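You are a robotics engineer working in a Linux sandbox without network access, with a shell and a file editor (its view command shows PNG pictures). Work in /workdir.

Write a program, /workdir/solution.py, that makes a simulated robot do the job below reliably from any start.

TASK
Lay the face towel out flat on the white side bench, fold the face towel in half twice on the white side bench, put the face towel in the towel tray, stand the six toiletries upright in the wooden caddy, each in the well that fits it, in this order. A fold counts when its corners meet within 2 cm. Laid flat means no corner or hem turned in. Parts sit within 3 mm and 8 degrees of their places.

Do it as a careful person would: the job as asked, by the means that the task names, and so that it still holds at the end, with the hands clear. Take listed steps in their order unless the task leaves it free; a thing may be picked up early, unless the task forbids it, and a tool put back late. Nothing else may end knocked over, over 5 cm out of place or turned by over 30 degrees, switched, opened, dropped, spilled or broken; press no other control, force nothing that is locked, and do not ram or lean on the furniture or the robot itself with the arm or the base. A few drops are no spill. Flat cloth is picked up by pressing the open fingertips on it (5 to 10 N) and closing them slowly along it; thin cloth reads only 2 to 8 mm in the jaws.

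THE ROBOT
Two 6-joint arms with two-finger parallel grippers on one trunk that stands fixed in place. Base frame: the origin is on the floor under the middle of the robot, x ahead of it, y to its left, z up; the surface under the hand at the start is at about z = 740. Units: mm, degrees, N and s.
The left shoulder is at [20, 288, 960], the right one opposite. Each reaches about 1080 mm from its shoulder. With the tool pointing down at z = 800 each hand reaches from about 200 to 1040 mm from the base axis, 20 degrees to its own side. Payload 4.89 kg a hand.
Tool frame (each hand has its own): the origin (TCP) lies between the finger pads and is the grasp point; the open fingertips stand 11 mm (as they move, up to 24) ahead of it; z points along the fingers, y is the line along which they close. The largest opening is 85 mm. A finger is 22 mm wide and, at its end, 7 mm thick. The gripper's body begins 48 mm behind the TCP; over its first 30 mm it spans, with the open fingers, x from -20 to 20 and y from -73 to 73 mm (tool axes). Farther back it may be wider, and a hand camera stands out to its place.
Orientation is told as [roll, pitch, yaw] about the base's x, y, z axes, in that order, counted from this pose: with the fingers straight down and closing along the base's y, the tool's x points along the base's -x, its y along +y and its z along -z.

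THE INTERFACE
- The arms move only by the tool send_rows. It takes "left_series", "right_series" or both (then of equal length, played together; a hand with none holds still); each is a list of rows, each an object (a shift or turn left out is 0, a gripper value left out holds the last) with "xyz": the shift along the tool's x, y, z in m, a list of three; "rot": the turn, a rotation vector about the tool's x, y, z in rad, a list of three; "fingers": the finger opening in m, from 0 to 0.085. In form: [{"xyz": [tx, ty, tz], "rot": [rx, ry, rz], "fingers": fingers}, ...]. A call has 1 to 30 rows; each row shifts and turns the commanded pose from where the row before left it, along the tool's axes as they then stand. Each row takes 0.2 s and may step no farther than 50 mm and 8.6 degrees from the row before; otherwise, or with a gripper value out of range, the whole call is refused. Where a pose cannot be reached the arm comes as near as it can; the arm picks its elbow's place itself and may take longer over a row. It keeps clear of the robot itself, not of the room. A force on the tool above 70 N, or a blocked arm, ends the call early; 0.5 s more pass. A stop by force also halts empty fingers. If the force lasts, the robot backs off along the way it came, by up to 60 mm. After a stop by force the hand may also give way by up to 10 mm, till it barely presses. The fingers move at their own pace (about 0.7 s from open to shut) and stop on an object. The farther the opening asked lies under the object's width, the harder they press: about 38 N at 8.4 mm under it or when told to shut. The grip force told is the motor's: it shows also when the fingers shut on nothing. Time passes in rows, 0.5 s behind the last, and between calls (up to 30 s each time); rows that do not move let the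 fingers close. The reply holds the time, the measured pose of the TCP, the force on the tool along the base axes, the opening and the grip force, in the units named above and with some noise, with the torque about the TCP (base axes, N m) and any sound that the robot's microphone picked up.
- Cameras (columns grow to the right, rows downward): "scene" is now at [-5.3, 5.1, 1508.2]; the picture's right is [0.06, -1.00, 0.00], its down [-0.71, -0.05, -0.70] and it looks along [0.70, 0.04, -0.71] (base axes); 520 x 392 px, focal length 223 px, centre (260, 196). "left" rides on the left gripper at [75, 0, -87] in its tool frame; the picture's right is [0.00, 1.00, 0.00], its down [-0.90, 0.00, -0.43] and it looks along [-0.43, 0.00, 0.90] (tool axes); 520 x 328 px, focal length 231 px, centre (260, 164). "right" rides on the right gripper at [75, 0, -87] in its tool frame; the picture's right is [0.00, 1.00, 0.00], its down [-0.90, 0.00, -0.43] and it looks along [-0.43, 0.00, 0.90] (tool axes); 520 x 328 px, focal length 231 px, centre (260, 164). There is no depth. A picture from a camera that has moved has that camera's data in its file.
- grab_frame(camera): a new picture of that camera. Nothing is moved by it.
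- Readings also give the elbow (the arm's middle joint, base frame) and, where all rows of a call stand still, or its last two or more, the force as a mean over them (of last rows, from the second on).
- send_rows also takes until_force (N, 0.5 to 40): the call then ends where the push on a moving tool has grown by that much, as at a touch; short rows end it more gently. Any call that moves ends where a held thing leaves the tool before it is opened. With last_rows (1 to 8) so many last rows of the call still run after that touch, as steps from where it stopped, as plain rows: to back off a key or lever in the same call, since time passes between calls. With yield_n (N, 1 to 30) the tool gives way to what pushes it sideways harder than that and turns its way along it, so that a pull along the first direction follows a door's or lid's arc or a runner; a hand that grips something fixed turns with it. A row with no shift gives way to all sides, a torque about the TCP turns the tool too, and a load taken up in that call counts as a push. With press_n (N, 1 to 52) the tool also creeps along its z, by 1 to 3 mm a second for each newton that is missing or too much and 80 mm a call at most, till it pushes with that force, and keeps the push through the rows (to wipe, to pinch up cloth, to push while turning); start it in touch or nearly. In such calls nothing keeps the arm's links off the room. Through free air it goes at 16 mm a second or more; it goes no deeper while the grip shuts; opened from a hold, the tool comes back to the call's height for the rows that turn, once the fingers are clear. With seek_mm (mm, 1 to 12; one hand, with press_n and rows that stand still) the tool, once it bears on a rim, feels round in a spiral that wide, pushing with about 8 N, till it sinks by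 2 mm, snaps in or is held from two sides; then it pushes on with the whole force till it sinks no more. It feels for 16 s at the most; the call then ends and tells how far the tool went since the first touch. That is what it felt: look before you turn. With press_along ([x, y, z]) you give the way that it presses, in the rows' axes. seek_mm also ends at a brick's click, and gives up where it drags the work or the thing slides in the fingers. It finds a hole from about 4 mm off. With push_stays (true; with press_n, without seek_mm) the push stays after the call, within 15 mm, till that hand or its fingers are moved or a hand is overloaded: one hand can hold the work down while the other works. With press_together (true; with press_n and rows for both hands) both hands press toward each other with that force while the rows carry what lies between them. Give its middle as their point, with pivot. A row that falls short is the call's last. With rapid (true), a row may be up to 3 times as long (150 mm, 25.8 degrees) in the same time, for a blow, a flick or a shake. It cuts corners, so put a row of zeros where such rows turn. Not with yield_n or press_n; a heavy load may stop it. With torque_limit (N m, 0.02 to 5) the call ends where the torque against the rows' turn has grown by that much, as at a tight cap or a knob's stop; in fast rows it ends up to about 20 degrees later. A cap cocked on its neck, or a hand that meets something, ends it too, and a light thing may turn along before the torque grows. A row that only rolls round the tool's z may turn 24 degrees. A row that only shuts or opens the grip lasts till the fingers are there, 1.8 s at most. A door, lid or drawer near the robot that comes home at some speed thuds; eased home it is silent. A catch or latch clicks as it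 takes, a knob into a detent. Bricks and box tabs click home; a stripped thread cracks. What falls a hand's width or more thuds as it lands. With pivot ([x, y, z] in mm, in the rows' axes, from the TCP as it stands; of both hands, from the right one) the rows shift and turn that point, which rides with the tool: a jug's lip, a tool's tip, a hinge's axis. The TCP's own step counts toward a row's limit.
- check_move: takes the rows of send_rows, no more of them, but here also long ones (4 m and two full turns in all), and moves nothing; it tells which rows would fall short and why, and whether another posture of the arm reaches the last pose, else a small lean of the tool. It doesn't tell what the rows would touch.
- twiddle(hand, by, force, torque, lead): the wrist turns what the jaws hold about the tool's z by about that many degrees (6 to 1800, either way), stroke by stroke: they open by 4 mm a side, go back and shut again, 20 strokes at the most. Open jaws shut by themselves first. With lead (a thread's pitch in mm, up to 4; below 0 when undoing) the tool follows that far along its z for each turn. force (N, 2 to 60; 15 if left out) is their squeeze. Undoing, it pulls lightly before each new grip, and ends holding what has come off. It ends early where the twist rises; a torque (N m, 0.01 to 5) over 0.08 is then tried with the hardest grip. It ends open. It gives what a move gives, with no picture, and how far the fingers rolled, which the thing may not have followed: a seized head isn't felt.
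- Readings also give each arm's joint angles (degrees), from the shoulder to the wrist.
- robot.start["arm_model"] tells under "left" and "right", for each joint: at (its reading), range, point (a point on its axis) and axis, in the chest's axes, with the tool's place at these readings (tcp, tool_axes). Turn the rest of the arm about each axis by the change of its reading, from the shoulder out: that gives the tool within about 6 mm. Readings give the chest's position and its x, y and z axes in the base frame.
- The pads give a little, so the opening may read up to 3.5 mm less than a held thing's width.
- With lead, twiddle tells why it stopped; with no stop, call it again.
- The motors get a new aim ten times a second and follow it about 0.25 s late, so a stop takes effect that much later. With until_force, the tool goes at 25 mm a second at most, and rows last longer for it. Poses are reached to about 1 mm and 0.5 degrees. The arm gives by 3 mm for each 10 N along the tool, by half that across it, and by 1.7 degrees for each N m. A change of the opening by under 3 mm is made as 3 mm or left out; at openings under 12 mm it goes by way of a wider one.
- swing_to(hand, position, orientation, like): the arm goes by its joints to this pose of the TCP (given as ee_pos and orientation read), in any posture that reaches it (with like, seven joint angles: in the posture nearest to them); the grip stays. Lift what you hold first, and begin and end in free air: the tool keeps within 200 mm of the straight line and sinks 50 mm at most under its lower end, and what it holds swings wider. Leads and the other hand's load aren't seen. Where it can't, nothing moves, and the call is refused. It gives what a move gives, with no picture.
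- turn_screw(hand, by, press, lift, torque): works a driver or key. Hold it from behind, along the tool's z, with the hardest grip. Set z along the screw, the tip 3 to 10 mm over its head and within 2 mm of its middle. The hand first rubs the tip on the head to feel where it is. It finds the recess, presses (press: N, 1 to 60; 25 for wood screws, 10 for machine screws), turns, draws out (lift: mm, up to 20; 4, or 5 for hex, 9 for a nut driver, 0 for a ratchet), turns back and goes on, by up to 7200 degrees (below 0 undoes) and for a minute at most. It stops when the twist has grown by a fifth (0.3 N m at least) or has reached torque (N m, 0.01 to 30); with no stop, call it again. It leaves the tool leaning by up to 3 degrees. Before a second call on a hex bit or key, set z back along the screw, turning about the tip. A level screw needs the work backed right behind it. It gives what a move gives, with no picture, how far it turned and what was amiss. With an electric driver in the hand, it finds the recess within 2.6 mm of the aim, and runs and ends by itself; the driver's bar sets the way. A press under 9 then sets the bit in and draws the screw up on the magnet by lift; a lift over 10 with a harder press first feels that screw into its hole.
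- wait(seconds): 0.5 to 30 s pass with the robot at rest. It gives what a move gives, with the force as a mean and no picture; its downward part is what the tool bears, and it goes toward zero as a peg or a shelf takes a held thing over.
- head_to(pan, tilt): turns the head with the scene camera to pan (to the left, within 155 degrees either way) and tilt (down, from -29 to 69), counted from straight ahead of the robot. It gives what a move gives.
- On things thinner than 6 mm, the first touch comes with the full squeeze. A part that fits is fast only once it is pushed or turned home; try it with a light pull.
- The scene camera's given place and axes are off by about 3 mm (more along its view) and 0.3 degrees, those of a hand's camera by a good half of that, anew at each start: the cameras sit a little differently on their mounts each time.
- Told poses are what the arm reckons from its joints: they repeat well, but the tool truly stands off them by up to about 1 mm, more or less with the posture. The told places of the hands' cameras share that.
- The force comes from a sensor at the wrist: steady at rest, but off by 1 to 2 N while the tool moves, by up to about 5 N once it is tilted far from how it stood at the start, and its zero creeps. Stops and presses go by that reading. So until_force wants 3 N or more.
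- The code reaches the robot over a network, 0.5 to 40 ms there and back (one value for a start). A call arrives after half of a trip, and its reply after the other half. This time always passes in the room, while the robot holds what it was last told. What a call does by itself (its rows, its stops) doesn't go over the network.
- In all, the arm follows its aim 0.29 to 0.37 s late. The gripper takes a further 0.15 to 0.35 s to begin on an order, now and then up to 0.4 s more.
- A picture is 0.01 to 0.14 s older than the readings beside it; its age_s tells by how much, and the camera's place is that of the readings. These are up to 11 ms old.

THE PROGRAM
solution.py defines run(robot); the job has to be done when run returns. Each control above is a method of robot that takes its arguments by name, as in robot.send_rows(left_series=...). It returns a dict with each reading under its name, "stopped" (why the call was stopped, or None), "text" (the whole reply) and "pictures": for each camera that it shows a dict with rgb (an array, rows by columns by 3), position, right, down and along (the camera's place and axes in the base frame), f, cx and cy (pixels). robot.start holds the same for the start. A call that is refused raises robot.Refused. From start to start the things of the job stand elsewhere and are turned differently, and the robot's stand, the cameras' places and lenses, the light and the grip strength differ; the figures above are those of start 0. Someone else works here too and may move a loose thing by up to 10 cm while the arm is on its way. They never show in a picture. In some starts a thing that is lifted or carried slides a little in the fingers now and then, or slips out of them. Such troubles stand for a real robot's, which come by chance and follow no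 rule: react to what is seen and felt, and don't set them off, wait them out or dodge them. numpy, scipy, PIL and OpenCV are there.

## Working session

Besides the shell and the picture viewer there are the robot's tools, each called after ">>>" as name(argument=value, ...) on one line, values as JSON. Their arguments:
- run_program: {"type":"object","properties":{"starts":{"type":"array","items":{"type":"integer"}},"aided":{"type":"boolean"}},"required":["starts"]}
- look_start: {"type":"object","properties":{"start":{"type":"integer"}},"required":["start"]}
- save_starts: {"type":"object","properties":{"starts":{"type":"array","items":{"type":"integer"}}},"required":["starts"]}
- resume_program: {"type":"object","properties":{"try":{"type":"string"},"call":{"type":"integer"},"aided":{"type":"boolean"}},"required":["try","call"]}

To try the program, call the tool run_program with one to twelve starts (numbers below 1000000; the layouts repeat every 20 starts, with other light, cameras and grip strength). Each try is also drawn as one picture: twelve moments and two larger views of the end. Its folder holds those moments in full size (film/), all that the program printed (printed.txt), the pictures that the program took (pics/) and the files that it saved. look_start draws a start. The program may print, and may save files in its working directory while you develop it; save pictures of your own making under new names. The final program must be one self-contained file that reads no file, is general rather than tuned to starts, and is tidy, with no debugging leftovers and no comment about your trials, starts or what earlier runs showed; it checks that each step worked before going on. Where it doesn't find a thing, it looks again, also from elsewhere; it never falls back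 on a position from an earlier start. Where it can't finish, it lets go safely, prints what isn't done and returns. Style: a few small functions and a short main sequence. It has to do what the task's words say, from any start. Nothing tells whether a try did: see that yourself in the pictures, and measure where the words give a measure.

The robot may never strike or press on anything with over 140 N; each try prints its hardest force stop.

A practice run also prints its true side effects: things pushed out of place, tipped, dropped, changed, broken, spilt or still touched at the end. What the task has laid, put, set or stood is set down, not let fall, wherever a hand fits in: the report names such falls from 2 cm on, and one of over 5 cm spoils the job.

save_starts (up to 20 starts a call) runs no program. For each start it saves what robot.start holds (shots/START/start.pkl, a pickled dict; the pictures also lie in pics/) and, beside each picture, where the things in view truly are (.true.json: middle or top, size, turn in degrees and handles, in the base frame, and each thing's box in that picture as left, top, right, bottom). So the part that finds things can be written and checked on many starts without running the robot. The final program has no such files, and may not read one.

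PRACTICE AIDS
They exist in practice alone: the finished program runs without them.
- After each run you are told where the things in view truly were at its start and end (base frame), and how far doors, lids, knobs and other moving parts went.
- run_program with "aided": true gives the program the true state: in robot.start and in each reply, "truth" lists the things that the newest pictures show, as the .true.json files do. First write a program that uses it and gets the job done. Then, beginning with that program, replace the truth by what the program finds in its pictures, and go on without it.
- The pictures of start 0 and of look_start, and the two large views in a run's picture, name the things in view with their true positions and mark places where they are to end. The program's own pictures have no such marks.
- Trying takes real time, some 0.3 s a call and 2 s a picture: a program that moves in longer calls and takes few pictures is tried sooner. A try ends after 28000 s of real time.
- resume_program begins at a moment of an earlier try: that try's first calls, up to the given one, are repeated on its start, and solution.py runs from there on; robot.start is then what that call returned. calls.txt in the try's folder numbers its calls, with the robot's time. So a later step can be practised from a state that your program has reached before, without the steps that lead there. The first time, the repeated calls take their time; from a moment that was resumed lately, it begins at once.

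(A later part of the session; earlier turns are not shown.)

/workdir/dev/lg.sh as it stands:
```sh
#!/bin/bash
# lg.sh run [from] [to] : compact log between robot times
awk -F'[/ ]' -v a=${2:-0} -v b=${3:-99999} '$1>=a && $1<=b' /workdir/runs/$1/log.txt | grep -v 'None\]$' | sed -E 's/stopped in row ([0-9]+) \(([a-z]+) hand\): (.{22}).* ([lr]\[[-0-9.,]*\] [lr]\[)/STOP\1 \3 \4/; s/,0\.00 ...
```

>>> run_program(starts=[302,303,304,305,306,307,308,309,310,311,312,313], aided=true)

```text
start 302: the program ran to its end; ended at 545 s after 331 calls; force stops 0; side effects: none; picture: runs/072_start302/film.png
truly, at the start (base frame, mm): face towel middle [673.0, 178.0, 763.0], its own corners [[779.0, 213.0, 745.0], [672.0, 140.0, 742.0], [728.0, 100.0, 743.0], [589.0, 313.0, 743.0]], 25% lying open; white side bench top [748.0, 140.0, 740.0], turned 90.0 degrees; towel tray top [778.0, 455.0, 744.0], turned -93.0 degrees; wooden caddy middle [822.0, -114.0, 751.0], turned -1.0 degrees; toner bottle middle [638.0, -86.0, 782.0], turned 65.0 degrees; face oil bottle middle [556.0, -306.0, 777.0], turned 68.0 degrees; mask brush middle [609.0, -277.0, 779.0], turned -56.0 degrees; mask jar middle [659.0, -193.0, 758.0], turned -21.0 degrees; wrapped face soap middle [884.0, -232.0, 759.0], turned -162.0 degrees; balm stick middle [538.0, -173.0, 767.0], turned 66.0 degrees; pink pyjama shorts middle [621.0, -466.0, 781.0], its own corners (two of the hem, then the upper outer ends) [[577.0, -451.0, 745.0], [585.0, -562.0, 746.0], [698.0, -566.0, 745.0], [720.0, -437.0, 747.0]], the middle of its top edge [649.0, -532.0, 745.0], 17% lying open; washing basket middle [625.0, -486.0, 780.0], turned -90.0 degrees; towel tray middle [778.0, 455.0,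 751.0], turned -93.0 degrees
truly, at the end (base frame, mm): face towel middle [780.0, 456.0, 756.0], its own corners [[849.0, 373.0, 754.0], [842.0, 367.0, 759.0], [849.0, 377.0, 768.0], [843.0, 375.0, 747.0]], 27% lying open; white side bench top [748.0, 140.0, 740.0], turned 90.0 degrees; towel tray top [776.0, 456.0, 744.0], turned -93.0 degrees; wooden caddy middle [822.0, -114.0, 751.0], turned -1.0 degrees; toner bottle middle [754.0, -81.0, 791.0], turned 20.0 degrees; face oil bottle middle [820.0, -82.0, 786.0], turned 179.0 degrees; mask brush middle [888.0, -84.0, 788.0], turned -86.0 degrees; mask jar middle [759.0, -139.0, 767.0], turned -21.0 degrees; wrapped face soap middle [827.0, -141.0, 768.0], turned 179.0 degrees; balm stick middle [894.0, -141.0, 776.0], turned 66.0 degrees; pink pyjama shorts middle [621.0, -466.0, 781.0], its own corners (two of the hem, then the upper outer ends) [[577.0, -451.0, 745.0], [585.0, -562.0, 746.0], [698.0, -566.0, 745.0], [720.0, -437.0, 747.0]], the middle of its top edge [649.0, -532.0, 745.0], 17% lying open; washing basket middle [625.0, -486.0, 780.0], turned -90.0 degrees; towel tray middle [776.0, 456.0, 751.0], turned -93.0 degrees
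truly, parts that move: door lever turns from 0 (shut) to 40 (open) degrees: -0 at the start, -0 to -0 on the way, -0 at the end; light switch rocker turns from -7 (shut) to 7 (open) degrees: 7 at the start, 7 to 7 on the way, 7 at the end; brown carton left wall turns from 90 (shut) to 0 (open) degrees: 2 at the start, 2 to 2 on the way, 2 at the end; brown carton left bottom flap turns from 90 (shut) to 0 (open) degrees: 0 at the start, 0 to 0 on the way, 0 at the end; brown carton left top flap turns from 90 (shut) to 0 (open) degrees: 0 at the start, 0 to 0 on the way, 0 at the end

start 303: the program ran to its end; ended at 540 s after 328 calls; force stops 0; side effects: none; picture: runs/072_start303/film.png
truly, at the start (base frame, mm): face towel middle [696.0, 48.0, 763.0], its own corners [[782.0, 131.0, 745.0], [707.0, 14.0, 744.0], [763.0, 14.0, 758.0], [584.0, 152.0, 743.0]], 24% lying open; towel tray top [715.0, 317.0, 744.0], turned -93.0 degrees; wooden caddy middle [845.0, -333.0, 751.0], turned 69.0 degrees; toner bottle middle [554.0, -411.0, 782.0], turned 21.0 degrees; face oil bottle middle [548.0, -347.0, 777.0], turned -160.0 degrees; mask brush middle [714.0, -237.0, 779.0], turned -75.0 degrees; mask jar middle [673.0, -420.0, 758.0], turned 98.0 degrees; wrapped face soap middle [665.0, -162.0, 759.0], turned 151.0 degrees; balm stick middle [576.0, -176.0, 767.0], turned 95.0 degrees; towel tray middle [715.0, 317.0, 751.0], turned -93.0 degrees; pink pyjama shorts middle [621.0, -566.0, 781.0], its own corners (two of the hem, then the upper outer ends) [[577.0, -551.0, 745.0], [585.0, -662.0, 746.0], [698.0, -666.0, 745.0], [721.0, -537.0, 747.0]], the middle of its top edge [649.0, -632.0, 745.0], 17% lying open; washing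 basket middle [625.0, -586.0, 780.0], turned -90.0 degrees
truly, at the end (base frame, mm): face towel middle [718.0, 318.0, 756.0], its own corners [[780.0, 230.0, 767.0], [781.0, 231.0, 756.0], [781.0, 235.0, 747.0], [781.0, 239.0, 773.0]], 26% lying open; white side bench top [747.0, 40.0, 740.0], turned 90.0 degrees; towel tray top [714.0, 318.0, 744.0], turned -93.0 degrees; wooden caddy middle [845.0, -333.0, 751.0], turned 69.0 degrees; toner bottle middle [792.0, -385.0, 791.0], turned 82.0 degrees; face oil bottle middle [816.0, -323.0, 786.0], turned -111.0 degrees; mask brush middle [841.0, -260.0, 788.0], turned -45.0 degrees; mask jar middle [847.0, -401.0, 767.0], turned 128.0 degrees; wrapped face soap middle [872.0, -338.0, 768.0], turned -111.0 degrees; balm stick middle [896.0, -275.0, 776.0], turned 125.0 degrees; pink pyjama shorts middle [621.0, -566.0, 781.0], its own corners (two of the hem, then the upper outer ends) [[577.0, -551.0, 745.0], [585.0, -662.0, 746.0], [698.0, -666.0, 745.0], [721.0, -537.0, 747.0]], the middle of its top edge [649.0, -632.0, 745.0], 17% lying open; washing basket middle [625.0, -586.0, 780.0], turned -90.0 degrees; towel tray middle [714.0, 318.0, 751.0], turned -93.0 degrees
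truly, parts that move: light switch rocker turns from -7 (shut) to 7 (open) degrees: 7 at the start, 7 to 7 on the way, 7 at the end; door lever turns from 0 (shut) to 40 (open) degrees: -0 at the start, -0 to -0 on the way, -0 at the end; brown carton left wall turns from 90 (shut) to 0 (open) degrees: 2 at the start, 2 to 2 on the way, 2 at the end; brown carton left bottom flap turns from 90 (shut) to 0 (open) degrees: 0 at the start, 0 to 0 on the way, 0 at the end; brown carton front top flap turns from 90 (shut) to 0 (open) degrees: 0 at the start, 0 to 0 on the way, 0 at the end; brown carton front bottom flap turns from 90 (shut) to 0 (open) degrees: 0 at the start, 0 to 0 on the way, 0 at the end

start 304: the program ran to its end; ended at 534 s after 323 calls; force stops 0; side effects: none; picture: runs/072_start304/film.png
truly, at the start (base frame, mm): face towel middle [739.0, -5.0, 763.0], its own corners [[849.0, 35.0, 745.0], [737.0, -40.0, 744.0], [785.0, -69.0, 751.0], [669.0, 133.0, 743.0]], 23% lying open; towel tray top [831.0, 295.0, 744.0], turned -89.0 degrees; wooden caddy middle [852.0, -218.0, 751.0], turned 82.0 degrees; toner bottle middle [737.0, -368.0, 782.0], turned -167.0 degrees; face oil bottle middle [600.0, -412.0, 777.0], turned 85.0 degrees; mask brush middle [716.0, -302.0, 779.0], turned -171.0 degrees; mask jar middle [551.0, -208.0, 758.0], turned 18.0 degrees; wrapped face soap middle [854.0, -398.0, 759.0], turned 85.0 degrees; balm stick middle [664.0, -462.0, 767.0], turned 125.0 degrees; pink pyjama shorts middle [621.0, -616.0, 781.0], its own corners (two of the hem, then the upper outer ends) [[577.0, -601.0, 745.0], [585.0, -712.0, 746.0], [698.0, -716.0, 745.0], [721.0, -587.0, 747.0]], the middle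 of its top edge [650.0, -682.0, 745.0], 17% lying open; washing basket middle [625.0, -636.0, 780.0], turned -90.0 degrees; towel tray middle [831.0, 295.0, 751.0], turned -89.0 degrees
truly, at the end (base frame, mm): face towel middle [830.0, 294.0, 756.0], its own corners [[897.0, 207.0, 762.0], [901.0, 211.0, 753.0], [893.0, 213.0, 747.0], [891.0, 218.0, 768.0]], 26% lying open; white side bench top [748.0, -10.0, 740.0], turned 90.0 degrees; towel tray top [831.0, 294.0, 744.0], turned -89.0 degrees; wooden caddy middle [852.0, -218.0, 751.0], turned 82.0 degrees; toner bottle middle [811.0, -281.0, 791.0], turned -136.0 degrees; face oil bottle middle [821.0, -216.0, 786.0], turned 81.0 degrees; mask brush middle [831.0, -148.0, 788.0], turned -96.0 degrees; mask jar middle [871.0, -284.0, 767.0], turned 18.0 degrees; wrapped face soap middle [880.0, -217.0, 768.0], turned 81.0 degrees; pink pyjama shorts middle [621.0, -616.0, 781.0], its own corners (two of the hem, then the upper outer ends) [[577.0, -601.0, 745.0], [585.0, -712.0, 746.0], [698.0, -716.0, 745.0], [721.0, -587.0, 747.0]], the middle of its top edge [650.0, -682.0, 745.0], 17% lying open; washing basket middle [625.0, -636.0, 780.0], turned -90.0 degrees
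truly, parts that move: light switch rocker turns from -7 (shut) to 7 (open) degrees: 7 at the start, 7 to 7 on the way, 7 at the end; door lever turns from 0 (shut) to 40 (open) degrees: -0 at the start, -0 to -0 on the way, -0 at the end; brown carton left wall turns from 90 (shut) to 0 (open) degrees: 2 at the start, 2 to 2 on the way, 2 at the end

start 305: the program ran to its end; ended at 616 s after 373 calls; force stops 0; side effects: none; picture: runs/072_start305/film.png
truly, at the start (base frame, mm): face towel middle [722.0, 146.0, 764.0], its own corners [[765.0, 256.0, 743.0], [738.0, 124.0, 742.0], [797.0, 161.0, 753.0], [582.0, 192.0, 743.0]], 23% lying open; white side bench top [797.0, 90.0, 740.0], turned 90.0 degrees; towel tray top [852.0, 427.0, 744.0], turned -95.0 degrees; wooden caddy middle [861.0, -177.0, 751.0], turned 47.0 degrees; toner bottle middle [629.0, -190.0, 782.0], turned 90.0 degrees; face oil bottle middle [668.0, -247.0, 777.0], turned -163.0 degrees; mask brush middle [893.0, -328.0, 779.0], turned 154.0 degrees; mask jar middle [729.0, -344.0, 758.0], turned 43.0 degrees; wrapped face soap middle [604.0, -323.0, 759.0], turned 164.0 degrees; balm stick middle [618.0, -380.0, 767.0], turned 48.0 degrees; pink pyjama shorts middle [671.0, -516.0, 781.0], its own corners (two of the hem, then the upper outer ends) [[627.0, -501.0, 745.0], [635.0, -612.0, 746.0], [748.0, -616.0, 745.0], [770.0, -487.0, 747.0]], the middle of its top edge [699.0, -582.0, 745.0], 17% lying open; washing basket middle [675.0, -536.0, 780.0], turned -90.0 degrees
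truly, at the end (base frame, mm): face towel middle [857.0, 430.0, 756.0], its own corners [[915.0, 336.0, 756.0], [914.0, 348.0, 766.0], [912.0, 344.0, 747.0], [916.0, 340.0, 752.0]], 27% lying open; white side bench top [797.0, 90.0, 740.0], turned 90.0 degrees; towel tray top [853.0, 429.0, 744.0], turned -95.0 degrees; wooden caddy middle [861.0, -177.0, 751.0], turned 47.0 degrees; toner bottle middle [793.0, -206.0, 791.0], turned 91.0 degrees; face oil bottle middle [837.0, -157.0, 786.0], turned -133.0 degrees; mask brush middle [883.0, -108.0, 788.0], turned 162.0 degrees; mask jar middle [840.0, -242.0, 767.0], turned 43.0 degrees; wrapped face soap middle [885.0, -192.0, 768.0], turned 47.0 degrees; balm stick middle [930.0, -143.0, 776.0], turned 124.0 degrees; pink pyjama shorts middle [671.0, -516.0, 781.0], its own corners (two of the hem, then the upper outer ends) [[627.0, -501.0, 745.0], [635.0, -612.0, 746.0], [748.0, -616.0, 745.0], [770.0, -487.0, 747.0]], the middle of its top edge [699.0, -582.0, 745.0], 17% lying open; washing basket middle [675.0, -536.0, 780.0], turned -90.0 degrees
truly, parts that move: light switch rocker turns from -7 (shut) to 7 (open) degrees: 7 at the start, 7 to 7 on the way, 7 at the end; door lever turns from 0 (shut) to 40 (open) degrees: -0 at the start, -0 to -0 on the way, -0 at the end; brown carton left top flap turns from 90 (shut) to 0 (open) degrees: 0 at the start, 0 to 0 on the way, 0 at the end; brown carton left wall turns from 90 (shut) to 0 (open) degrees: 2 at the start, 2 to 2 on the way, 2 at the end; brown carton left bottom flap turns from 90 (shut) to 0 (open) degrees: 0 at the start, 0 to 0 on the way, 0 at the end; brown carton front bottom flap turns from 90 (shut) to 0 (open) degrees: 0 at the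 start, 0 to 0 on the way, 0 at the end

start 306: the program ran to its end; ended at 541 s after 334 calls; force stops 0; side effects: none; picture: runs/072_start306/film.png
truly, at the start (base frame, mm): face towel middle [741.0, 49.0, 762.0], its own corners [[815.0, 141.0, 744.0], [754.0, 17.0, 744.0], [810.0, 16.0, 756.0], [623.0, 145.0, 743.0]], 24% lying open; towel tray top [724.0, 373.0, 744.0], turned -78.0 degrees; wooden caddy middle [846.0, -322.0, 751.0], turned 32.0 degrees; toner bottle middle [593.0, -219.0, 782.0], turned -35.0 degrees; face oil bottle middle [672.0, -270.0, 777.0], turned -100.0 degrees; mask brush middle [537.0, -234.0, 779.0], turned -1.0 degrees; mask jar middle [526.0, -304.0, 758.0], turned -22.0 degrees; wrapped face soap middle [602.0, -316.0, 759.0], turned 36.0 degrees; balm stick middle [658.0, -378.0, 767.0], turned 2.0 degrees; towel tray middle [724.0, 373.0, 751.0], turned -78.0 degrees; pink pyjama shorts middle [621.0, -566.0, 781.0], its own corners (two of the hem, then the upper outer ends) [[577.0, -551.0, 745.0], [585.0, -662.0, 746.0], [698.0, -666.0, 745.0], [720.0, -537.0, 747.0]], the middle of its top edge [649.0, -632.0, 745.0], 17% lying open
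truly, at the end (base frame, mm): face towel middle [722.0, 375.0, 756.0], its own corners [[804.0, 303.0, 760.0], [805.0, 311.0, 753.0], [804.0, 314.0, 747.0], [806.0, 313.0, 768.0]], 27% lying open; white side bench top [747.0, 40.0, 740.0], turned 90.0 degrees; towel tray top [724.0, 373.0, 744.0], turned -78.0 degrees; wooden caddy middle [846.0, -322.0, 751.0], turned 32.0 degrees; toner bottle middle [772.0, -332.0, 791.0], turned -50.0 degrees; face oil bottle middle [828.0, -296.0, 786.0], turned -58.0 degrees; mask brush middle [886.0, -261.0, 788.0], turned -1.0 degrees; mask jar middle [807.0, -378.0, 767.0], turned -52.0 degrees; wrapped face soap middle [866.0, -342.0, 768.0], turned 32.0 degrees; balm stick middle [920.0, -307.0, 776.0], turned 61.0 degrees; pink pyjama shorts middle [621.0, -566.0, 781.0], its own corners (two of the hem, then the upper outer ends) [[577.0, -551.0, 745.0], [585.0, -662.0, 746.0], [698.0, -666.0, 745.0], [720.0, -537.0, 747.0]], the middle of its top edge [649.0, -632.0, 745.0], 17% lying open; washing basket middle [625.0, -586.0, 780.0], turned -90.0 degrees; towel tray middle [724.0, 373.0, 751.0], turned -78.0 degrees
truly, parts that move: light switch rocker turns from -7 (shut) to 7 (open) degrees: 7 at the start, 7 to 7 on the way, 7 at the end; door lever turns from 0 (shut) to 40 (open) degrees: -0 at the start, -0 to -0 on the way, -0 at the end; brown carton left wall turns from 90 (shut) to 0 (open) degrees: 2 at the start, 2 to 2 on the way, 2 at the end; brown carton front bottom flap turns from 90 (shut) to 0 (open) degrees: 0 at the start, 0 to 0 on the way, 0 at the end; brown carton left bottom flap turns from 90 (shut) to 0 (open) degrees: 0 at the start, 0 to 0 on the way, 0 at the end

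start 307: the program ran to its end; ended at 529 s after 315 calls; force stops 0; side effects: none; picture: runs/072_start307/film.png
truly, at the start (base frame, mm): face towel middle [678.0, -12.0, 766.0], its own corners [[757.0, 77.0, 743.0], [684.0, -37.0, 743.0], [747.0, -10.0, 773.0], [566.0, 74.0, 743.0]], 25% lying open; white side bench top [698.0, -60.0, 740.0], turned 90.0 degrees; towel tray top [670.0, 278.0, 744.0], turned -78.0 degrees; wooden caddy middle [762.0, -312.0, 751.0], turned 165.0 degrees; toner bottle middle [579.0, -326.0, 782.0], turned -68.0 degrees; face oil bottle middle [499.0, -507.0, 777.0], turned -144.0 degrees; mask brush middle [832.0, -506.0, 779.0], turned -12.0 degrees; mask jar middle [582.0, -499.0, 758.0], turned -124.0 degrees; wrapped face soap middle [492.0, -271.0, 759.0], turned 135.0 degrees; balm stick middle [572.0, -396.0, 767.0], turned 121.0 degrees; towel tray middle [670.0, 278.0, 751.0], turned -78.0 degrees; pink pyjama shorts middle [571.0, -666.0, 781.0], its own corners (two of the hem, then the upper outer ends) [[527.0, -651.0, 745.0], [535.0, -762.0, 746.0], [648.0, -766.0, 745.0], [671.0, -637.0, 747.0]], the middle of its top edge [600.0, -732.0, 745.0], 17% lying open; washing basket middle [575.0, -686.0, 780.0], turned -90.0 degrees; light switch rocker middle [935.0, 250.0, 1143.0], turned to 7.0 degrees (shut -7.0, open 7.0)
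truly, at the end (base frame, mm): face towel middle [667.0, 280.0, 756.0], its own corners [[746.0, 207.0, 759.0], [751.0, 215.0, 755.0], [748.0, 216.0, 747.0], [751.0, 218.0, 768.0]], 27% lying open; white side bench top [698.0, -60.0, 740.0], turned 90.0 degrees; towel tray top [669.0, 279.0, 744.0], turned -78.0 degrees; wooden caddy middle [762.0, -312.0, 751.0], turned 165.0 degrees; toner bottle middle [821.0, -359.0, 791.0], turned -128.0 degrees; face oil bottle middle [757.0, -342.0, 786.0], turned -104.0 degrees; mask brush middle [691.0, -325.0, 788.0], turned 93.0 degrees; mask jar middle [829.0, -301.0, 767.0], turned -124.0 degrees; wrapped face soap middle [763.0, -283.0, 768.0], turned 166.0 degrees; balm stick middle [700.0, -267.0, 776.0], turned 76.0 degrees; pink pyjama shorts middle [571.0, -666.0, 781.0], its own corners (two of the hem, then the upper outer ends) [[527.0, -651.0, 745.0], [535.0, -762.0, 746.0], [648.0, -766.0, 745.0], [671.0, -637.0, 747.0]], the middle of its top edge [600.0, -732.0, 745.0], 17% lying open; washing basket middle [575.0, -686.0, 780.0], turned -90.0 degrees; towel tray middle [669.0, 279.0, 751.0], turned -78.0 degrees
truly, parts that move: light switch rocker turns from -7 (shut) to 7 (open) degrees: 7 at the start, 7 to 7 on the way, 7 at the end; door lever turns from 0 (shut) to 40 (open) degrees: -0 at the start, -0 to -0 on the way, -0 at the end; brown carton left top flap turns from 90 (shut) to 0 (open) degrees: 0 at the start, 0 to 0 on the way, 0 at the end; brown carton left wall turns from 90 (shut) to 0 (open) degrees: 2 at the start, 2 to 2 on the way, 2 at the end; brown carton left bottom flap turns from 90 (shut) to 0 (open) degrees: 0 at the start, 0 to 0 on the way, 0 at the end

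start 308: the program ran to its end; ended at 528 s after 317 calls; force stops 0; side effects: none; picture: runs/072_start308/film.png
truly, at the start (base frame, mm): face towel middle [775.0, 135.0, 766.0], its own corners [[825.0, 199.0, 778.0], [783.0, 115.0, 743.0], [836.0, 153.0, 764.0], [658.0, 213.0, 744.0]], 23% lying open; white side bench top [798.0, 90.0, 740.0], turned 90.0 degrees; towel tray top [718.0, 363.0, 744.0], turned -86.0 degrees; wooden caddy middle [902.0, -191.0, 751.0], turned 33.0 degrees; toner bottle middle [655.0, -235.0, 782.0], turned 24.0 degrees; face oil bottle middle [752.0, -140.0, 777.0], turned 67.0 degrees; mask brush middle [595.0, -255.0, 779.0], turned -64.0 degrees; mask jar middle [658.0, -133.0, 758.0], turned -148.0 degrees; wrapped face soap middle [729.0, -235.0, 759.0], turned -87.0 degrees; balm stick middle [588.0, -201.0, 767.0], turned 93.0 degrees; towel tray middle [718.0, 363.0, 751.0], turned -86.0 degrees; pink pyjama shorts middle [671.0, -516.0, 781.0], its own corners (two of the hem, then the upper outer ends) [[627.0, -501.0, 745.0], [635.0, -612.0, 746.0], [748.0, -616.0, 745.0], [770.0, -487.0, 747.0]], the middle of its top edge [699.0, -582.0, 745.0], 17% lying open; light switch rocker middle [1036.0, 400.0, 1143.0], turned to 7.0 degrees (shut -7.0, open 7.0); washing basket middle [675.0, -536.0, 780.0], turned -90.0 degrees
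truly, at the end (base frame, mm): face towel middle [722.0, 367.0, 757.0], its own corners [[802.0, 303.0, 758.0], [812.0, 307.0, 763.0], [804.0, 299.0, 747.0], [795.0, 292.0, 752.0]], 26% lying open; white side bench top [798.0, 90.0, 740.0], turned 90.0 degrees; towel tray top [717.0, 362.0, 744.0], turned -86.0 degrees; wooden caddy middle [902.0, -191.0, 751.0], turned 33.0 degrees; toner bottle middle [829.0, -201.0, 791.0], turned 10.0 degrees; face oil bottle middle [883.0, -166.0, 786.0], turned 123.0 degrees; mask brush middle [940.0, -129.0, 788.0], turned -64.0 degrees; mask jar middle [866.0, -248.0, 767.0], turned -148.0 degrees; wrapped face soap middle [922.0, -210.0, 768.0], turned 33.0 degrees; balm stick middle [976.0, -175.0, 776.0], turned 124.0 degrees; pink pyjama shorts middle [671.0, -516.0, 781.0], its own corners (two of the hem, then the upper outer ends) [[627.0, -501.0, 745.0], [635.0, -612.0, 746.0], [748.0, -616.0, 745.0], [770.0, -487.0, 747.0]], the middle of its top edge [699.0, -582.0, 745.0], 17% lying open; washing basket middle [675.0, -536.0, 780.0], turned -90.0 degrees; towel tray middle [717.0, 362.0, 751.0], turned -86.0 degrees
truly, parts that move: light switch rocker turns from -7 (shut) to 7 (open) degrees: 7 at the start, 7 to 7 on the way, 7 at the end; door lever turns from 0 (shut) to 40 (open) degrees: -0 at the start, -0 to -0 on the way, -0 at the end; brown carton left wall turns from 90 (shut) to 0 (open) degrees: 2 at the start, 2 to 2 on the way, 2 at the end; brown carton left top flap turns from 90 (shut) to 0 (open) degrees: 0 at the start, 0 to 0 on the way, 0 at the end

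start 309: the program ran to its end; ended at 517 s after 321 calls; force stops 0; side effects: none; picture: runs/072_start309/film.png
truly, at the start (base frame, mm): face towel middle [692.0, -16.0, 762.0], its own corners [[791.0, 45.0, 746.0], [694.0, -43.0, 743.0], [760.0, -49.0, 743.0], [599.0, 102.0, 743.0]], 24% lying open; white side bench top [747.0, 40.0, 740.0], turned 90.0 degrees; towel tray top [662.0, 314.0, 744.0], turned -90.0 degrees; wooden caddy middle [896.0, -307.0, 751.0], turned 117.0 degrees; toner bottle middle [618.0, -179.0, 782.0], turned -67.0 degrees; face oil bottle middle [652.0, -275.0, 777.0], turned -135.0 degrees; mask brush middle [587.0, -403.0, 779.0], turned 78.0 degrees; mask jar middle [583.0, -313.0, 758.0], turned 26.0 degrees; wrapped face soap middle [727.0, -381.0, 759.0], turned 16.0 degrees; balm stick middle [748.0, -222.0, 767.0], turned -11.0 degrees; pink pyjama shorts middle [621.0, -566.0, 781.0], its own corners (two of the hem, then the upper outer ends) [[577.0, -551.0, 745.0], [585.0, -662.0, 746.0], [698.0, -666.0, 745.0], [721.0, -537.0, 747.0]], the middle of its top edge [649.0, -632.0, 745.0], 17% lying open; washing basket middle [625.0, -586.0, 780.0], turned -90.0 degrees; towel tray middle [662.0, 314.0, 751.0], turned -90.0 degrees
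truly, at the end (base frame, mm): face towel middle [661.0, 320.0, 757.0], its own corners [[721.0, 229.0, 760.0], [729.0, 241.0, 755.0], [727.0, 242.0, 747.0], [728.0, 240.0, 772.0]], 27% lying open; white side bench top [747.0, 40.0, 740.0], turned 90.0 degrees; towel tray top [663.0, 315.0, 744.0], turned -90.0 degrees; wooden caddy middle [896.0, -308.0, 751.0], turned 117.0 degrees; toner bottle middle [899.0, -383.0, 791.0], turned -172.0 degrees; face oil bottle middle [868.0, -323.0, 786.0], turned -63.0 degrees; mask brush middle [839.0, -262.0, 788.0], turned -148.0 degrees; mask jar middle [949.0, -351.0, 767.0], turned 26.0 degrees; wrapped face soap middle [918.0, -290.0, 768.0], turned -63.0 degrees; balm stick middle [887.0, -231.0, 776.0], turned -27.0 degrees; pink pyjama shorts middle [621.0, -566.0, 781.0], its own corners (two of the hem, then the upper outer ends) [[577.0, -551.0, 745.0], [585.0, -662.0, 746.0], [698.0, -666.0, 745.0], [721.0, -537.0, 747.0]], the middle of its top edge [649.0, -632.0, 745.0], 17% lying open; washing basket middle [625.0, -586.0, 780.0], turned -90.0 degrees; towel tray middle [663.0, 315.0, 751.0], turned -90.0 degrees
truly, parts that move: light switch rocker turns from -7 (shut) to 7 (open) degrees: 7 at the start, 7 to 7 on the way, 7 at the end; door lever turns from 0 (shut) to 40 (open) degrees: -0 at the start, -0 to -0 on the way, -0 at the end; brown carton left wall turns from 90 (shut) to 0 (open) degrees: 2 at the start, 2 to 2 on the way, 2 at the end; brown carton left bottom flap turns from 90 (shut) to 0 (open) degrees: 0 at the start, 0 to 0 on the way, 0 at the end; brown carton front bottom flap turns from 90 (shut) to 0 (open) degrees: 0 at the start, 0 to 0 on the way, 0 at the end

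start 310: the program ran to its end; ended at 515 s after 310 calls; force stops 0; side effects: none; picture: runs/072_start310/film.png
truly, at the start (base frame, mm): face towel middle [755.0, -46.0, 762.0], its own corners [[835.0, 38.0, 744.0], [767.0, -83.0, 743.0], [831.0, -65.0, 751.0], [647.0, 58.0, 743.0]], 24% lying open; white side bench top [847.0, -60.0, 740.0], turned 90.0 degrees; towel tray top [842.0, 269.0, 744.0], turned -88.0 degrees; wooden caddy middle [968.0, -467.0, 751.0], turned 4.0 degrees; toner bottle middle [734.0, -400.0, 782.0], turned -139.0 degrees; face oil bottle middle [786.0, -501.0, 777.0], turned -141.0 degrees; mask brush middle [792.0, -250.0, 779.0], turned 4.0 degrees; mask jar middle [998.0, -251.0, 758.0], turned -150.0 degrees; wrapped face soap middle [650.0, -478.0, 759.0], turned 25.0 degrees; balm stick middle [721.0, -256.0, 767.0], turned 110.0 degrees; towel tray middle [842.0, 269.0, 751.0], turned -88.0 degrees; pink pyjama shorts middle [721.0, -666.0, 781.0], its own corners (two of the hem, then the upper outer ends) [[677.0, -651.0, 745.0], [685.0, -762.0, 746.0], [798.0, -766.0, 745.0], [820.0, -637.0, 747.0]], the middle of its top edge [749.0, -732.0, 745.0], 17% lying open; washing basket middle [725.0, -686.0, 780.0], turned -90.0 degrees
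truly, at the end (base frame, mm): face towel middle [843.0, 268.0, 756.0], its own corners [[905.0, 180.0, 747.0], [908.0, 208.0, 764.0], [908.0, 178.0, 759.0], [911.0, 179.0, 753.0]], 27% lying open; white side bench top [847.0, -60.0, 740.0], turned 90.0 degrees; towel tray top [842.0, 270.0, 744.0], turned -88.0 degrees; wooden caddy middle [968.0, -467.0, 751.0], turned 4.0 degrees; toner bottle middle [898.0, -441.0, 791.0], turned 177.0 degrees; face oil bottle middle [963.0, -437.0, 786.0], turned -87.0 degrees; mask brush middle [1031.0, -432.0, 788.0], turned 4.0 degrees; mask jar middle [907.0, -498.0, 767.0], turned -149.0 degrees; wrapped face soap middle [975.0, -494.0, 768.0], turned 4.0 degrees; balm stick middle [1041.0, -489.0, 776.0], turned 110.0 degrees; pink pyjama shorts middle [721.0, -666.0, 781.0], its own corners (two of the hem, then the upper outer ends) [[677.0, -651.0, 745.0], [685.0, -762.0, 746.0], [798.0, -766.0, 745.0], [820.0, -637.0, 747.0]], the middle of its top edge [749.0, -732.0, 745.0], 17% lying open; washing basket middle [725.0, -686.0, 780.0], turned -90.0 degrees
truly, parts that move: light switch rocker turns from -7 (shut) to 7 (open) degrees: 7 at the start, 7 to 7 on the way, 7 at the end; door lever turns from 0 (shut) to 40 (open) degrees: -0 at the start, -0 to -0 on the way, -0 at the end; brown carton left top flap turns from 90 (shut) to 0 (open) degrees: 0 at the start, 0 to 0 on the way, 0 at the end; brown carton left wall turns from 90 (shut) to 0 (open) degrees: 2 at the start, 2 to 2 on the way, 2 at the end; brown carton left bottom flap turns from 90 (shut) to 0 (open) degrees: 0 at the start, 0 to 0 on the way, 0 at the end; brown carton front bottom flap turns from 90 (shut) to 0 (open) degrees: 0 at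 the start, 0 to 0 on the way, 0 at the end

start 311: the program ran to its end; ended at 530 s after 315 calls; force stops 0; side effects: none; picture: runs/072_start311/film.png
truly, at the start (base frame, mm): face towel middle [734.0, 58.0, 762.0], its own corners [[822.0, 133.0, 745.0], [743.0, 24.0, 744.0], [796.0, 15.0, 752.0], [632.0, 170.0, 743.0]], 24% lying open; white side bench top [748.0, -10.0, 740.0], turned 90.0 degrees; towel tray top [727.0, 327.0, 744.0], turned -80.0 degrees; wooden caddy middle [870.0, -234.0, 751.0], turned -125.0 degrees; toner bottle middle [601.0, -328.0, 782.0], turned -152.0 degrees; face oil bottle middle [555.0, -250.0, 777.0], turned 180.0 degrees; mask brush middle [650.0, -476.0, 779.0], turned -81.0 degrees; mask jar middle [763.0, -441.0, 758.0], turned -153.0 degrees; wrapped face soap middle [713.0, -276.0, 759.0], turned 115.0 degrees; balm stick middle [704.0, -214.0, 767.0], turned 77.0 degrees; towel tray middle [727.0, 327.0, 751.0], turned -80.0 degrees
truly, at the end (base frame, mm): face towel middle [728.0, 327.0, 756.0], its own corners [[805.0, 253.0, 760.0], [808.0, 255.0, 754.0], [805.0, 258.0, 747.0], [810.0, 263.0, 769.0]], 27% lying open; white side bench top [748.0, -10.0, 740.0], turned 90.0 degrees; towel tray top [729.0, 328.0, 744.0], turned -80.0 degrees; wooden caddy middle [870.0, -234.0, 751.0], turned -125.0 degrees; toner bottle middle [935.0, -197.0, 791.0], turned -137.0 degrees; face oil bottle middle [896.0, -251.0, 786.0], turned 145.0 degrees; mask brush middle [858.0, -305.0, 788.0], turned 9.0 degrees; mask jar middle [884.0, -168.0, 767.0], turned -152.0 degrees; wrapped face soap middle [845.0, -223.0, 768.0], turned -126.0 degrees; balm stick middle [807.0, -278.0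, 776.0], turned 92.0 degrees; pink pyjama shorts middle [621.0, -616.0, 781.0], its own corners (two of the hem, then the upper outer ends) [[577.0, -601.0, 745.0], [585.0, -712.0, 746.0], [698.0, -716.0, 745.0], [720.0, -587.0, 747.0]], the middle of its top edge [649.0, -682.0, 745.0], 17% lying open; washing basket middle [625.0, -636.0, 780.0], turned -90.0 degrees; towel tray middle [729.0, 328.0, 751.0], turned -80.0 degrees
truly, parts that move: light switch rocker turns from -7 (shut) to 7 (open) degrees: 7 at the start, 7 to 7 on the way, 7 at the end; door lever turns from 0 (shut) to 40 (open) degrees: -0 at the start, -0 to -0 on the way, -0 at the end; brown carton left wall turns from 90 (shut) to 0 (open) degrees: 2 at the start, 2 to 2 on the way, 2 at the end; brown carton left bottom flap turns from 90 (shut) to 0 (open) degrees: 0 at the start, 0 to 0 on the way, 0 at the end

start 312: the program ran to its end; ended at 763 s after 472 calls; force stops 0; side effects: none; picture: runs/072_start312/film.png
truly, at the start (base frame, mm): face towel middle [768.0, 145.0, 763.0], its own corners [[858.0, 218.0, 745.0], [775.0, 111.0, 744.0], [831.0, 105.0, 747.0], [665.0, 258.0, 743.0]], 23% lying open; white side bench top [797.0, 90.0, 740.0], turned 90.0 degrees; towel tray top [847.0, 381.0, 744.0], turned -87.0 degrees; wooden caddy middle [830.0, -196.0, 751.0], turned -175.0 degrees; toner bottle middle [594.0, -240.0, 782.0], turned -134.0 degrees; face oil bottle middle [736.0, -307.0, 777.0], turned 25.0 degrees; mask brush middle [659.0, -232.0, 779.0], turned -125.0 degrees; mask jar middle [869.0, -315.0, 758.0], turned 54.0 degrees; wrapped face soap middle [647.0, -148.0, 759.0], turned 82.0 degrees; balm stick middle [642.0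, -359.0, 767.0], turned 41.0 degrees; pink pyjama shorts middle [671.0, -516.0, 781.0], its own corners (two of the hem, then the upper outer ends) [[627.0, -501.0, 745.0], [635.0, -612.0, 746.0], [748.0, -616.0, 745.0], [770.0, -487.0, 747.0]], the middle of its top edge [699.0, -582.0, 745.0], 17% lying open; washing basket middle [675.0, -536.0, 780.0], turned -90.0 degrees
truly, at the end (base frame, mm): face towel middle [847.0, 383.0, 757.0], its own corners [[916.0, 300.0, 758.0], [916.0, 305.0, 752.0], [922.0, 307.0, 747.0], [923.0, 309.0, 764.0]], 26% lying open; white side bench top [797.0, 90.0, 740.0], turned 90.0 degrees; towel tray top [847.0, 381.0, 744.0], turned -87.0 degrees; wooden caddy middle [830.0, -196.0, 751.0], turned -175.0 degrees; toner bottle middle [902.0, -220.0, 791.0], turned -178.0 degrees; face oil bottle middle [835.0, -226.0, 786.0], turned 5.0 degrees; mask brush middle [768.0, -233.0, 788.0], turned -155.0 degrees; mask jar middle [890.0, -162.0, 767.0], turned 55.0 degrees; wrapped face soap middle [822.0, -169.0, 768.0], turned 5.0 degrees; balm stick middle [755.0, -176.0, 776.0], turned 117.0 degrees; pink pyjama shorts middle [671.0, -516.0, 781.0], its own corners (two of the hem, then the upper outer ends) [[627.0, -501.0, 745.0], [635.0, -612.0, 746.0], [748.0, -616.0, 745.0], [770.0, -487.0, 747.0]], the middle of its top edge [699.0, -582.0, 745.0], 17% lying open; washing basket middle [675.0, -536.0, 780.0], turned -90.0 degrees
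truly, parts that move: light switch rocker turns from -7 (shut) to 7 (open) degrees: 7 at the start, 7 to 7 on the way, 7 at the end; door lever turns from 0 (shut) to 40 (open) degrees: -0 at the start, -0 to -0 on the way, -0 at the end; brown carton left wall turns from 90 (shut) to 0 (open) degrees: 2 at the start, 2 to 2 on the way, 2 at the end; brown carton left bottom flap turns from 90 (shut) to 0 (open) degrees: 0 at the start, 0 to 0 on the way, 0 at the end; brown carton front bottom flap turns from 90 (shut) to 0 (open) degrees: 0 at the start, 0 to 0 on the way, 0 at the end

start 313: the program ran to its end; ended at 534 s after 324 calls; force stops 0; side effects: none; picture: runs/072_start313/film.png
truly, at the start (base frame, mm): face towel middle [783.0, 87.0, 766.0], its own corners [[856.0, 159.0, 762.0], [789.0, 68.0, 743.0], [851.0, 103.0, 750.0], [661.0, 159.0, 743.0]], 22% lying open; white side bench top [747.0, 40.0, 740.0], turned 90.0 degrees; towel tray top [725.0, 353.0, 744.0], turned -109.0 degrees; wooden caddy middle [825.0, -229.0, 751.0], turned -90.0 degrees; toner bottle middle [688.0, -228.0, 782.0], turned 62.0 degrees; face oil bottle middle [600.0, -281.0, 777.0], turned 65.0 degrees; mask brush middle [956.0, -222.0, 779.0], turned 146.0 degrees; mask jar middle [605.0, -343.0, 758.0], turned 180.0 degrees; wrapped face soap middle [530.0, -280.0, 759.0], turned 174.0 degrees; balm stick middle [618.0, -180.0, 767.0], turned 124.0 degrees; pink pyjama shorts middle [621.0, -566.0, 781.0], its own corners (two of the hem, then the upper outer ends) [[577.0, -551.0, 745.0], [585.0, -662.0, 746.0], [698.0, -666.0, 745.0], [721.0, -537.0, 747.0]], the middle of its top edge [649.0, -632.0, 745.0], 17% lying open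; washing basket middle [625.0, -586.0, 780.0], turned -90.0 degrees; towel tray middle [725.0, 353.0, 751.0], turned -109.0 degrees
truly, at the end (base frame, mm): face towel middle [730.0, 350.0, 756.0], its own corners [[778.0, 257.0, 755.0], [777.0, 254.0, 761.0], [785.0, 264.0, 767.0], [777.0, 255.0, 749.0]], 26% lying open; white side bench top [747.0, 40.0, 740.0], turned 90.0 degrees; towel tray top [726.0, 352.0, 744.0], turned -109.0 degrees; wooden caddy middle [825.0, -229.0, 751.0], turned -90.0 degrees; toner bottle middle [856.0, -161.0, 791.0], turned 107.0 degrees; face oil bottle middle [856.0, -227.0, 786.0], turned 179.0 degrees; mask brush middle [857.0, -295.0, 788.0], turned 146.0 degrees; mask jar middle [800.0, -167.0, 767.0], turned -135.0 degrees; wrapped face soap middle [799.0, -235.0, 768.0], turned -90.0 degrees; balm stick middle [798.0, -301.0, 776.0], turned 124.0 degrees; pink pyjama shorts middle [621.0, -566.0, 781.0], its own corners (two of the hem, then the upper outer ends) [[577.0, -551.0, 745.0], [585.0, -662.0, 746.0], [698.0, -666.0, 745.0], [721.0, -537.0, 747.0]], the middle of its top edge [649.0, -632.0, 745.0], 17% lying open; washing basket middle [625.0, -586.0, 780.0], turned -90.0 degrees; towel tray middle [726.0, 352.0, 751.0], turned -109.0 degrees
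truly, parts that move: light switch rocker turns from -7 (shut) to 7 (open) degrees: 7 at the start, 7 to 7 on the way, 7 at the end; door lever turns from 0 (shut) to 40 (open) degrees: -0 at the start, -0 to -0 on the way, -0 at the end; brown carton left wall turns from 90 (shut) to 0 (open) degrees: 2 at the start, 2 to 2 on the way, 2 at the end; brown carton left bottom flap turns from 90 (shut) to 0 (open) degrees: 0 at the start, 0 to 0 on the way, 0 at the end; brown carton front bottom flap turns from 90 (shut) to 0 (open) degrees: 0 at the start, 0 to 0 on the way, 0 at the end; brown carton left top flap turns from 90 (shut) to 0 (open) degrees: 0 at the start, 0 to 0 on the way, 0 at the end
```

```bash
cd /workdir/dev; python3 t7.py 0 '072*'; cd ..; for r in runs/072*; do echo $r $(grep bench $r/log.txt | cut -d' ' -f3 | cut -d, -f1,2,6) $(grep -c ' tray \[' $r/log.txt) $(grep -c 'stopped in' $r/log.txt); done
```

```text
302 0.78 0.99fla 0.51str 0.26sta 0.26sta 0.26sto 0.27sto
   front strip [319,152,322,157] 7.9 w 4.8,4.4 L[-7,2] R[2,8]
   _left stack [160,159,170,165] 5.7 w 7.8 [[-9,1],[0,11],[-4,2]] spread 13
   round stack [167,162,158,165] 7.4 w  [[9,-3],[2,-11],[9,1]] spread 14
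   _tray stowed [165,163,162,161] 7.2 w 13.3 [[7,-2],[0,-9],[6,2]] spread 13
   home stowed [166,163,162,162] 7.6 w  [[6,-2],[-1,-8],[6,2]] spread 12
303 0.84 1.0fla 0.52str 0.26sta 0.26sta 0.26sto 0.26sto
   front strip [324,154,323,157] 2.5 w 5.5,4.3 L[0,2] R[-5,7]
   _left stack [163,156,162,162] 3.7 w 10.0 [[-2,2],[0,2],[2,-2]] spread 6
   round stack [158,162,162,163] 3.5 w  [[2,-3],[2,0],[4,6]] spread 9
   _tray stowed [165,157,159,161] 3.7 w 10.3 [[1,-3],[-1,-4],[0,5]] spread 9
   home stowed [164,158,160,162] 3.6 w  [[0,-4],[-1,-5],[0,4]] spread 9
304 0.81 0.85 1.0fla 0.51str 0.26sta 0.26sta 0.26sto 0.26sto
   front strip [322,160,322,161] 2.9 w 4.9,6.5 L[-8,-3] R[-11,1]
   _left stack [158,160,162,158] 3.8 w 9.9 [[-10,-3],[-5,3],[3,-5]] spread 13
   round stack [161,157,156,163] 3.0 w  [[11,2],[7,-1],[3,9]] spread 11
   _tray stowed [165,154,156,164] 5.0 w 10.3 [[7,-2],[3,-6],[-3,4]] spread 12
   home stowed [165,156,156,165] 4.3 w  [[8,-2],[4,-6],[-2,5]] spread 13
305 0.71 1.0fla 0.51str 0.26sta 0.26sta 0.26sto 0.27sto
   front strip [323,158,323,160] 4.0 w 5.3,4.4 L[-6,3] R[-9,10]
   _left stack [162,163,164,157] 4.2 w 9.2 [[-7,3],[-5,7],[-1,-3]] spread 11
   round stack [160,157,160,166] 5.1 w  [[7,-4],[7,-4],[6,7]] spread 11
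   _tray stowed [164,155,158,163] 3.2 w 10.3 [[5,-4],[3,-8],[2,5]] spread 13
   home stowed [165,158,159,164] 5.0 w  [[4,-4],[3,-8],[2,4]] spread 12
306 0.89 1.0fla 0.52str 0.27sta 0.26sta 0.27sto 0.27sto
   front strip [323,154,326,157] 3.6 w 4.1,7.1 L[-2,-1] R[3,9]
   _left stack [161,158,169,165] 4.5 w 6.8 [[-2,0],[2,10],[-3,4]] spread 11
   round stack [167,163,159,166] 5.4 w  [[3,0],[0,-7],[7,-1]] spread 9
   _tray stowed [172,161,159,162] 6.3 w 12.9 [[0,-3],[-3,-11],[2,-1]] spread 11
   home stowed [172,160,158,163] 7.0 w  [[1,-3],[0,-11],[2,-1]] spread 11
307 0.96 1.0fla 0.52str 0.27sta 0.27sta 0.27sto 0.27sto
   front strip [323,152,324,161] 3.2 w 4.4,2.7 L[-2,0] R[5,7]
   _left stack [159,162,171,164] 7.0 w 6.5 [[-5,0],[3,7],[-4,-1]] spread 11
   round stack [166,163,157,166] 7.5 w  [[5,-1],[-1,-5],[8,4]] spread 13
   _tray stowed [168,160,157,163] 7.6 w 9.2 [[3,-1],[-4,-7],[3,2]] spread 11
   home stowed [169,160,157,163] 6.6 w  [[3,-1],[-2,-9],[3,2]] spread 12
308 0.68 1.0fla 0.52str 0.27sta 0.27sta 0.27sto 0.26sto
   front strip [320,158,323,158] 7.6 w 4.3,3.6 L[7,4] R[7,11]
   _left stack [165,158,157,166] 5.5 w 7.6 [[7,4],[4,2],[-3,-4]] spread 13
   round stack [154,161,164,169] 6.0 w  [[-8,-2],[-2,2],[7,7]] spread 17
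   _tray stowed [154,157,159,167] 5.3 w 8.3 [[-9,-7],[-1,4],[9,7]] spread 23
   home stowed [155,156,158,167] 6.1 w  [[-9,-7],[-2,4],[8,8]] spread 23
309 0.97 1.0fla 0.52str 0.27sta 0.27sta 0.27sto 0.27sto
   front strip [323,154,322,158] 2.9 w 3.9,3.2 L[-1,-2] R[5,5]
   _left stack [160,161,169,163] 7.1 w 10.3 [[-4,-2],[4,10],[-3,-2]] spread 14
   round stack [164,161,160,166] 8.2 w  [[4,1],[-3,-7],[7,4]] spread 15
   _tray stowed [165,161,161,161] 6.7 w 8.5 [[2,-1],[-6,-13],[1,-2]] spread 14
   home stowed [166,161,161,161] 7.4 w  [[2,-1],[-6,-13],[1,-2]] spread 14
310 0.79 0.97fla 0.5str 0.26sta 0.26sta 0.27sto 0.27sto
   front strip [321,158,323,157] 3.7 w 4.4,4.4 L[-10,1] R[-11,5]
   _left stack [161,160,173,154] 4.6 w 6.0 [[-12,1],[-5,3],[4,-22]] spread 28
   round stack [170,157,155,161] 2.4 w  [[13,-3],[8,-2],[7,24]] spread 28
   _tray stowed [173,154,157,161] 4.3 w 12.5 [[7,-1],[4,-2],[5,28]] spread 30
   home stowed [173,158,156,162] 4.1 w  [[6,-1],[3,-2],[3,28]] spread 30
311 0.68 0.98fla 0.51str 0.27sta 0.26sta 0.26sto 0.27sto
   front strip [322,153,322,158] 6.0 w 4.5,3.1 L[-4,2] R[4,7]
   _left stack [161,161,163,162] 4.3 w 12.2 [[-7,2],[-2,3],[-8,-6]] spread 11
   round stack [158,159,158,169] 6.1 w  [[5,-2],[3,-1],[12,8]] spread 14
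   _tray stowed [166,158,157,165] 6.3 w 10.1 [[3,-4],[-1,-5],[6,4]] spread 11
   home stowed [165,158,158,165] 5.7 w  [[3,-3],[0,-5],[5,5]] spread 11
312 0.99fla 0.99fla 0.99fla 0.98 0.98! 0.31 0.6 0.84 1.0fla 0.51str 0.27sta 0.27sta 0.27sto 0.26sto
   front flat [311,311,316,308] 4.2 w 4.5 L[-298,-74] R[0,0]
   front flat [310,307,316,312] 6.2 w 4.5 L[0,0] R[0,0]
   front None [311,300,317,315] 6.3 w 5.9 L[283,76] R[0,0]
   front strip [320,158,321,157] 6.6 w 3.5,3.8 L[6,4] R[6,8]
   _left stack [161,160,166,166] 5.1 w 10.5 [[6,4],[8,9],[0,2]] spread 12
   round stack [162,162,161,167] 6.4 w  [[-6,-2],[-6,-5],[3,2]] spread 11
   _tray stowed [165,160,159,162] 7.1 w 10.8 [[-6,-1],[-6,-7],[1,2]] spread 11
   home stowed [165,160,160,165] 7.2 w  [[-6,-2],[-6,-7],[1,2]] spread 11
313 0.81 1.0fla 0.51str 0.26sta 0.26sta 0.26sto 0.26sto
   front strip [323,157,321,154] 3.7 w 4.0,4.0 L[0,-1] R[-2,8]
   _left stack [158,158,161,164] 3.8 w 10.4 [[-1,-2],[1,0],[1,-5]] spread 5
   round stack [158,163,156,163] 4.8 w  [[2,3],[3,3],[5,11]] spread 12
   _tray stowed [160,155,159,166] 7.1 w 9.9 [[0,3],[0,0],[4,12]] spread 13
   home stowed [161,156,159,167] 8.8 w  [[1,2],[0,-1],[8,9]] spread 13
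runs/072_start302 [740,146,0.25] [742,143,0.21] 25 7
runs/072_start303 [741,45.4,0.23] [741,44.6,0.21] 27 7
runs/072_start304 [743,-6.7,-0.19] [743,-7.0,-0.19] 25 7
runs/072_start305 [795,95.6,-0.02] [795,93.7,-0.02] 24 12
runs/072_start306 [744,44.1,0.05] [742,42.5,0.04] 27 5
runs/072_start307 [693,-61.0,-0.06] [693,-55.6,-0.00] 25 8
runs/072_start308 [793,87.5,-0.13] [793,94.9,-0.13] 24 6
runs/072_start309 [743,38.0,0.08] [743,42.7,0.07] 25 6
runs/072_start310 [842,-61.0,-0.27] [843,-61.9,-0.30] 24 3
runs/072_start311 [741,-15.6,-0.38] [741,-5.2,-0.31] 24 6
runs/072_start312 [792,93.5,0.05] [792,93.1,0.05] 31 8
runs/072_start313 [742,36.6,-0.06] [742,44.9,-0.11] 25 7
```

```bash
cd /workdir; dev/lg.sh 072_start312 70 150 | grep -v ' find ' | head -70
```

```text
70 look 16 right
70 edge 9 1.5
71 move None r[802,78.2,782,2.8,-0.00,32.8] r[-0.49,-0.16,0.84]
77 pinched right 4.5 [791,94.4,781,3.0,0.20,32.5] [1.4,-2.5,5.3] None
81 move None l[659,213,1095,0,-0.00,-90.0] r[659,24.7,1095,0,0,-90.0] l[-1.4,-0.04,-0.10] r[-0.37,0.74,-3.1]
84 move STOP6 the force on the tool  l[-0.37,-44.2,-0.70] r[-1.3,45.7,-2.0]
84 stretched 225 [0.20,-2.7,-0.60] [0.00,1.4,0.10] 3.5 3.5
89 move None l[849,230,774,0,0,-90.2] r[849,8.5,774,0,0,-89.9] l[-1.8,0.90,-0.33] r[-0.17,-2.1,-0.03]
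93 move None l[870,232,892,-0.10,0.10,-90.2] r[872,6.0,893,-0.10,-0.10,-89.8] l[-0.20,-0.70,-23.8] r[-1.4,-0.80,-36.2]
96 move None l[777,165,1090,0,6.0,0] r[777,-155,1090,0,6.0,0] l[0.62,-0.90,-0.50] r[-1.7,1.3,-0.20]
97 look 17 left
97 towel False ([[553,213,745],[645,-90,743],[943,-10,743],[857,287,748]],0.99,750)
98 move None l[767,99.0,1090,0,6.0,0] r[792,-221,1090,0,10.0,0] l[-0.37,-0.62,-0.40] r[0.74,-0.52,0.10]
100 look 18 left
100 towel False ([[553,213,745],[645,-90,743],[943,-10,743],[857,287,748]],0.99,750)
101 move None l[760,99.8,1130,0,6.0,0] r[760,-220,1130,0,6.0,0] l[-0.19,0,0.20] r[-0.59,-0.70,-0.20]
102 look 19 left
102 towel False ([[553,213,745],[645,-90,743],[943,-10,743],[857,287,748]],0.99,750)
103 move None l[722,102,1170,0,2.0,0] r[752,-218,1170,0,6.0,0] l[0.56,-0.32,-0.70] r[0.15,0.68,-0.30]
104 look 20 left
104 towel True ([[553,213,745],[645,-90,743],[943,-10,743],[857,287,748]],0.99,750)
104 look 21 right
104 shape [309,314,317,306] 4.4 0.00
104 stage flat 0
104 shape [309,314,317,306] 4.4 0.00
107 move None l[859,501,934,0,0,-78.0] r[933,-227,934,1.4,-0.02,-76.7] l[-0.14,0.44,0.87] r[-0.69,-0.21,-0.42]
107 travel 88.5 2
110 move None l[850,269,831,-2.8,-0.00,-78.0] l[1.6,0.40,-1.4]
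111 look 22 left
111 edge 9 -1.5
112 move None l[852,269,770,-2.8,-0.00,-78.0] l[-0.25,-0.11,-0.06]
116 pinched left 4.5 [832,265,766,-2.9,-0.20,-77.7] [1.6,-0.50,6.1] None
116 travel -35.5 1
120 move None r[925,-3.0,831,-0.28,10.0,-76.5] r[2.1,-122,55.4]
124 move None l[854,269,883,-3.2,-0.20,-77.8] r[929,-125,993,0.90,4.5,-76.7] l[0.10,0,-95.4] r[-1.3,-0.10,-107]
127 move None l[761,101,1090,0,6.0,0] r[785,-219,1090,0,10.0,0] l[0.38,0.34,-0.30] r[0.39,0.64,-0.30]
129 look 23 left
129 towel False ([[553,213,745],[645,-90,743],[943,-11,743],[851,287,744]],0.99,751)
130 move None l[763,99.7,1090,0,6.0,0] r[787,-220,1090,0,10.0,0] l[0.22,-0.45,0] r[-0.27,-0.05,-0.20]
131 look 24 left
131 towel False ([[553,213,745],[645,-90,743],[943,-11,743],[851,287,744]],0.99,751)
132 move None l[759,99.7,1130,0,6.0,0] r[759,-220,1130,0,6.0,0] l[-0.76,-0.38,-0.20] r[-0.06,-0.18,-0.40]
133 look 25 left
133 towel False ([[553,213,745],[645,-90,743],[943,-11,743],[851,287,744]],0.99,751)
134 move None l[722,100,1170,0,2.0,0] r[752,-220,1170,0,6.0,0] l[-0.14,0.44,-0.10] r[0.44,0.44,-0.30]
135 look 26 left
135 towel True ([[553,213,745],[645,-90,743],[943,-11,743],[851,287,744]],0.99,751)
135 look 27 right
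135 shape [311,311,316,308] 4.2 0.00
135 stage flat fold_toward_front False
138 move None l[856,501,934,0,0,-77.6] r[935,-227,934,1.4,-0.02,-76.8] l[-1.2,1.1,0.17] r[-0.41,1.7,-0.62]
138 travel 92.3 2
141 move None l[844,269,830,-2.5,0,-77.6] l[1.2,-0.22,0.58]
142 look 28 left
142 edge 9 0.00
143 move None l[844,269,769,-2.5,0,-77.6] l[0.14,-0.52,-0.62]
147 pinched left 4.5 [823,264,766,-2.9,0,-77.5] [1.7,0.20,6.6] None
147 travel -33.4 1
150 move None r[924,-3.2,830,0.01,10.0,-76.5] r[4.4,-130,61.6]
```

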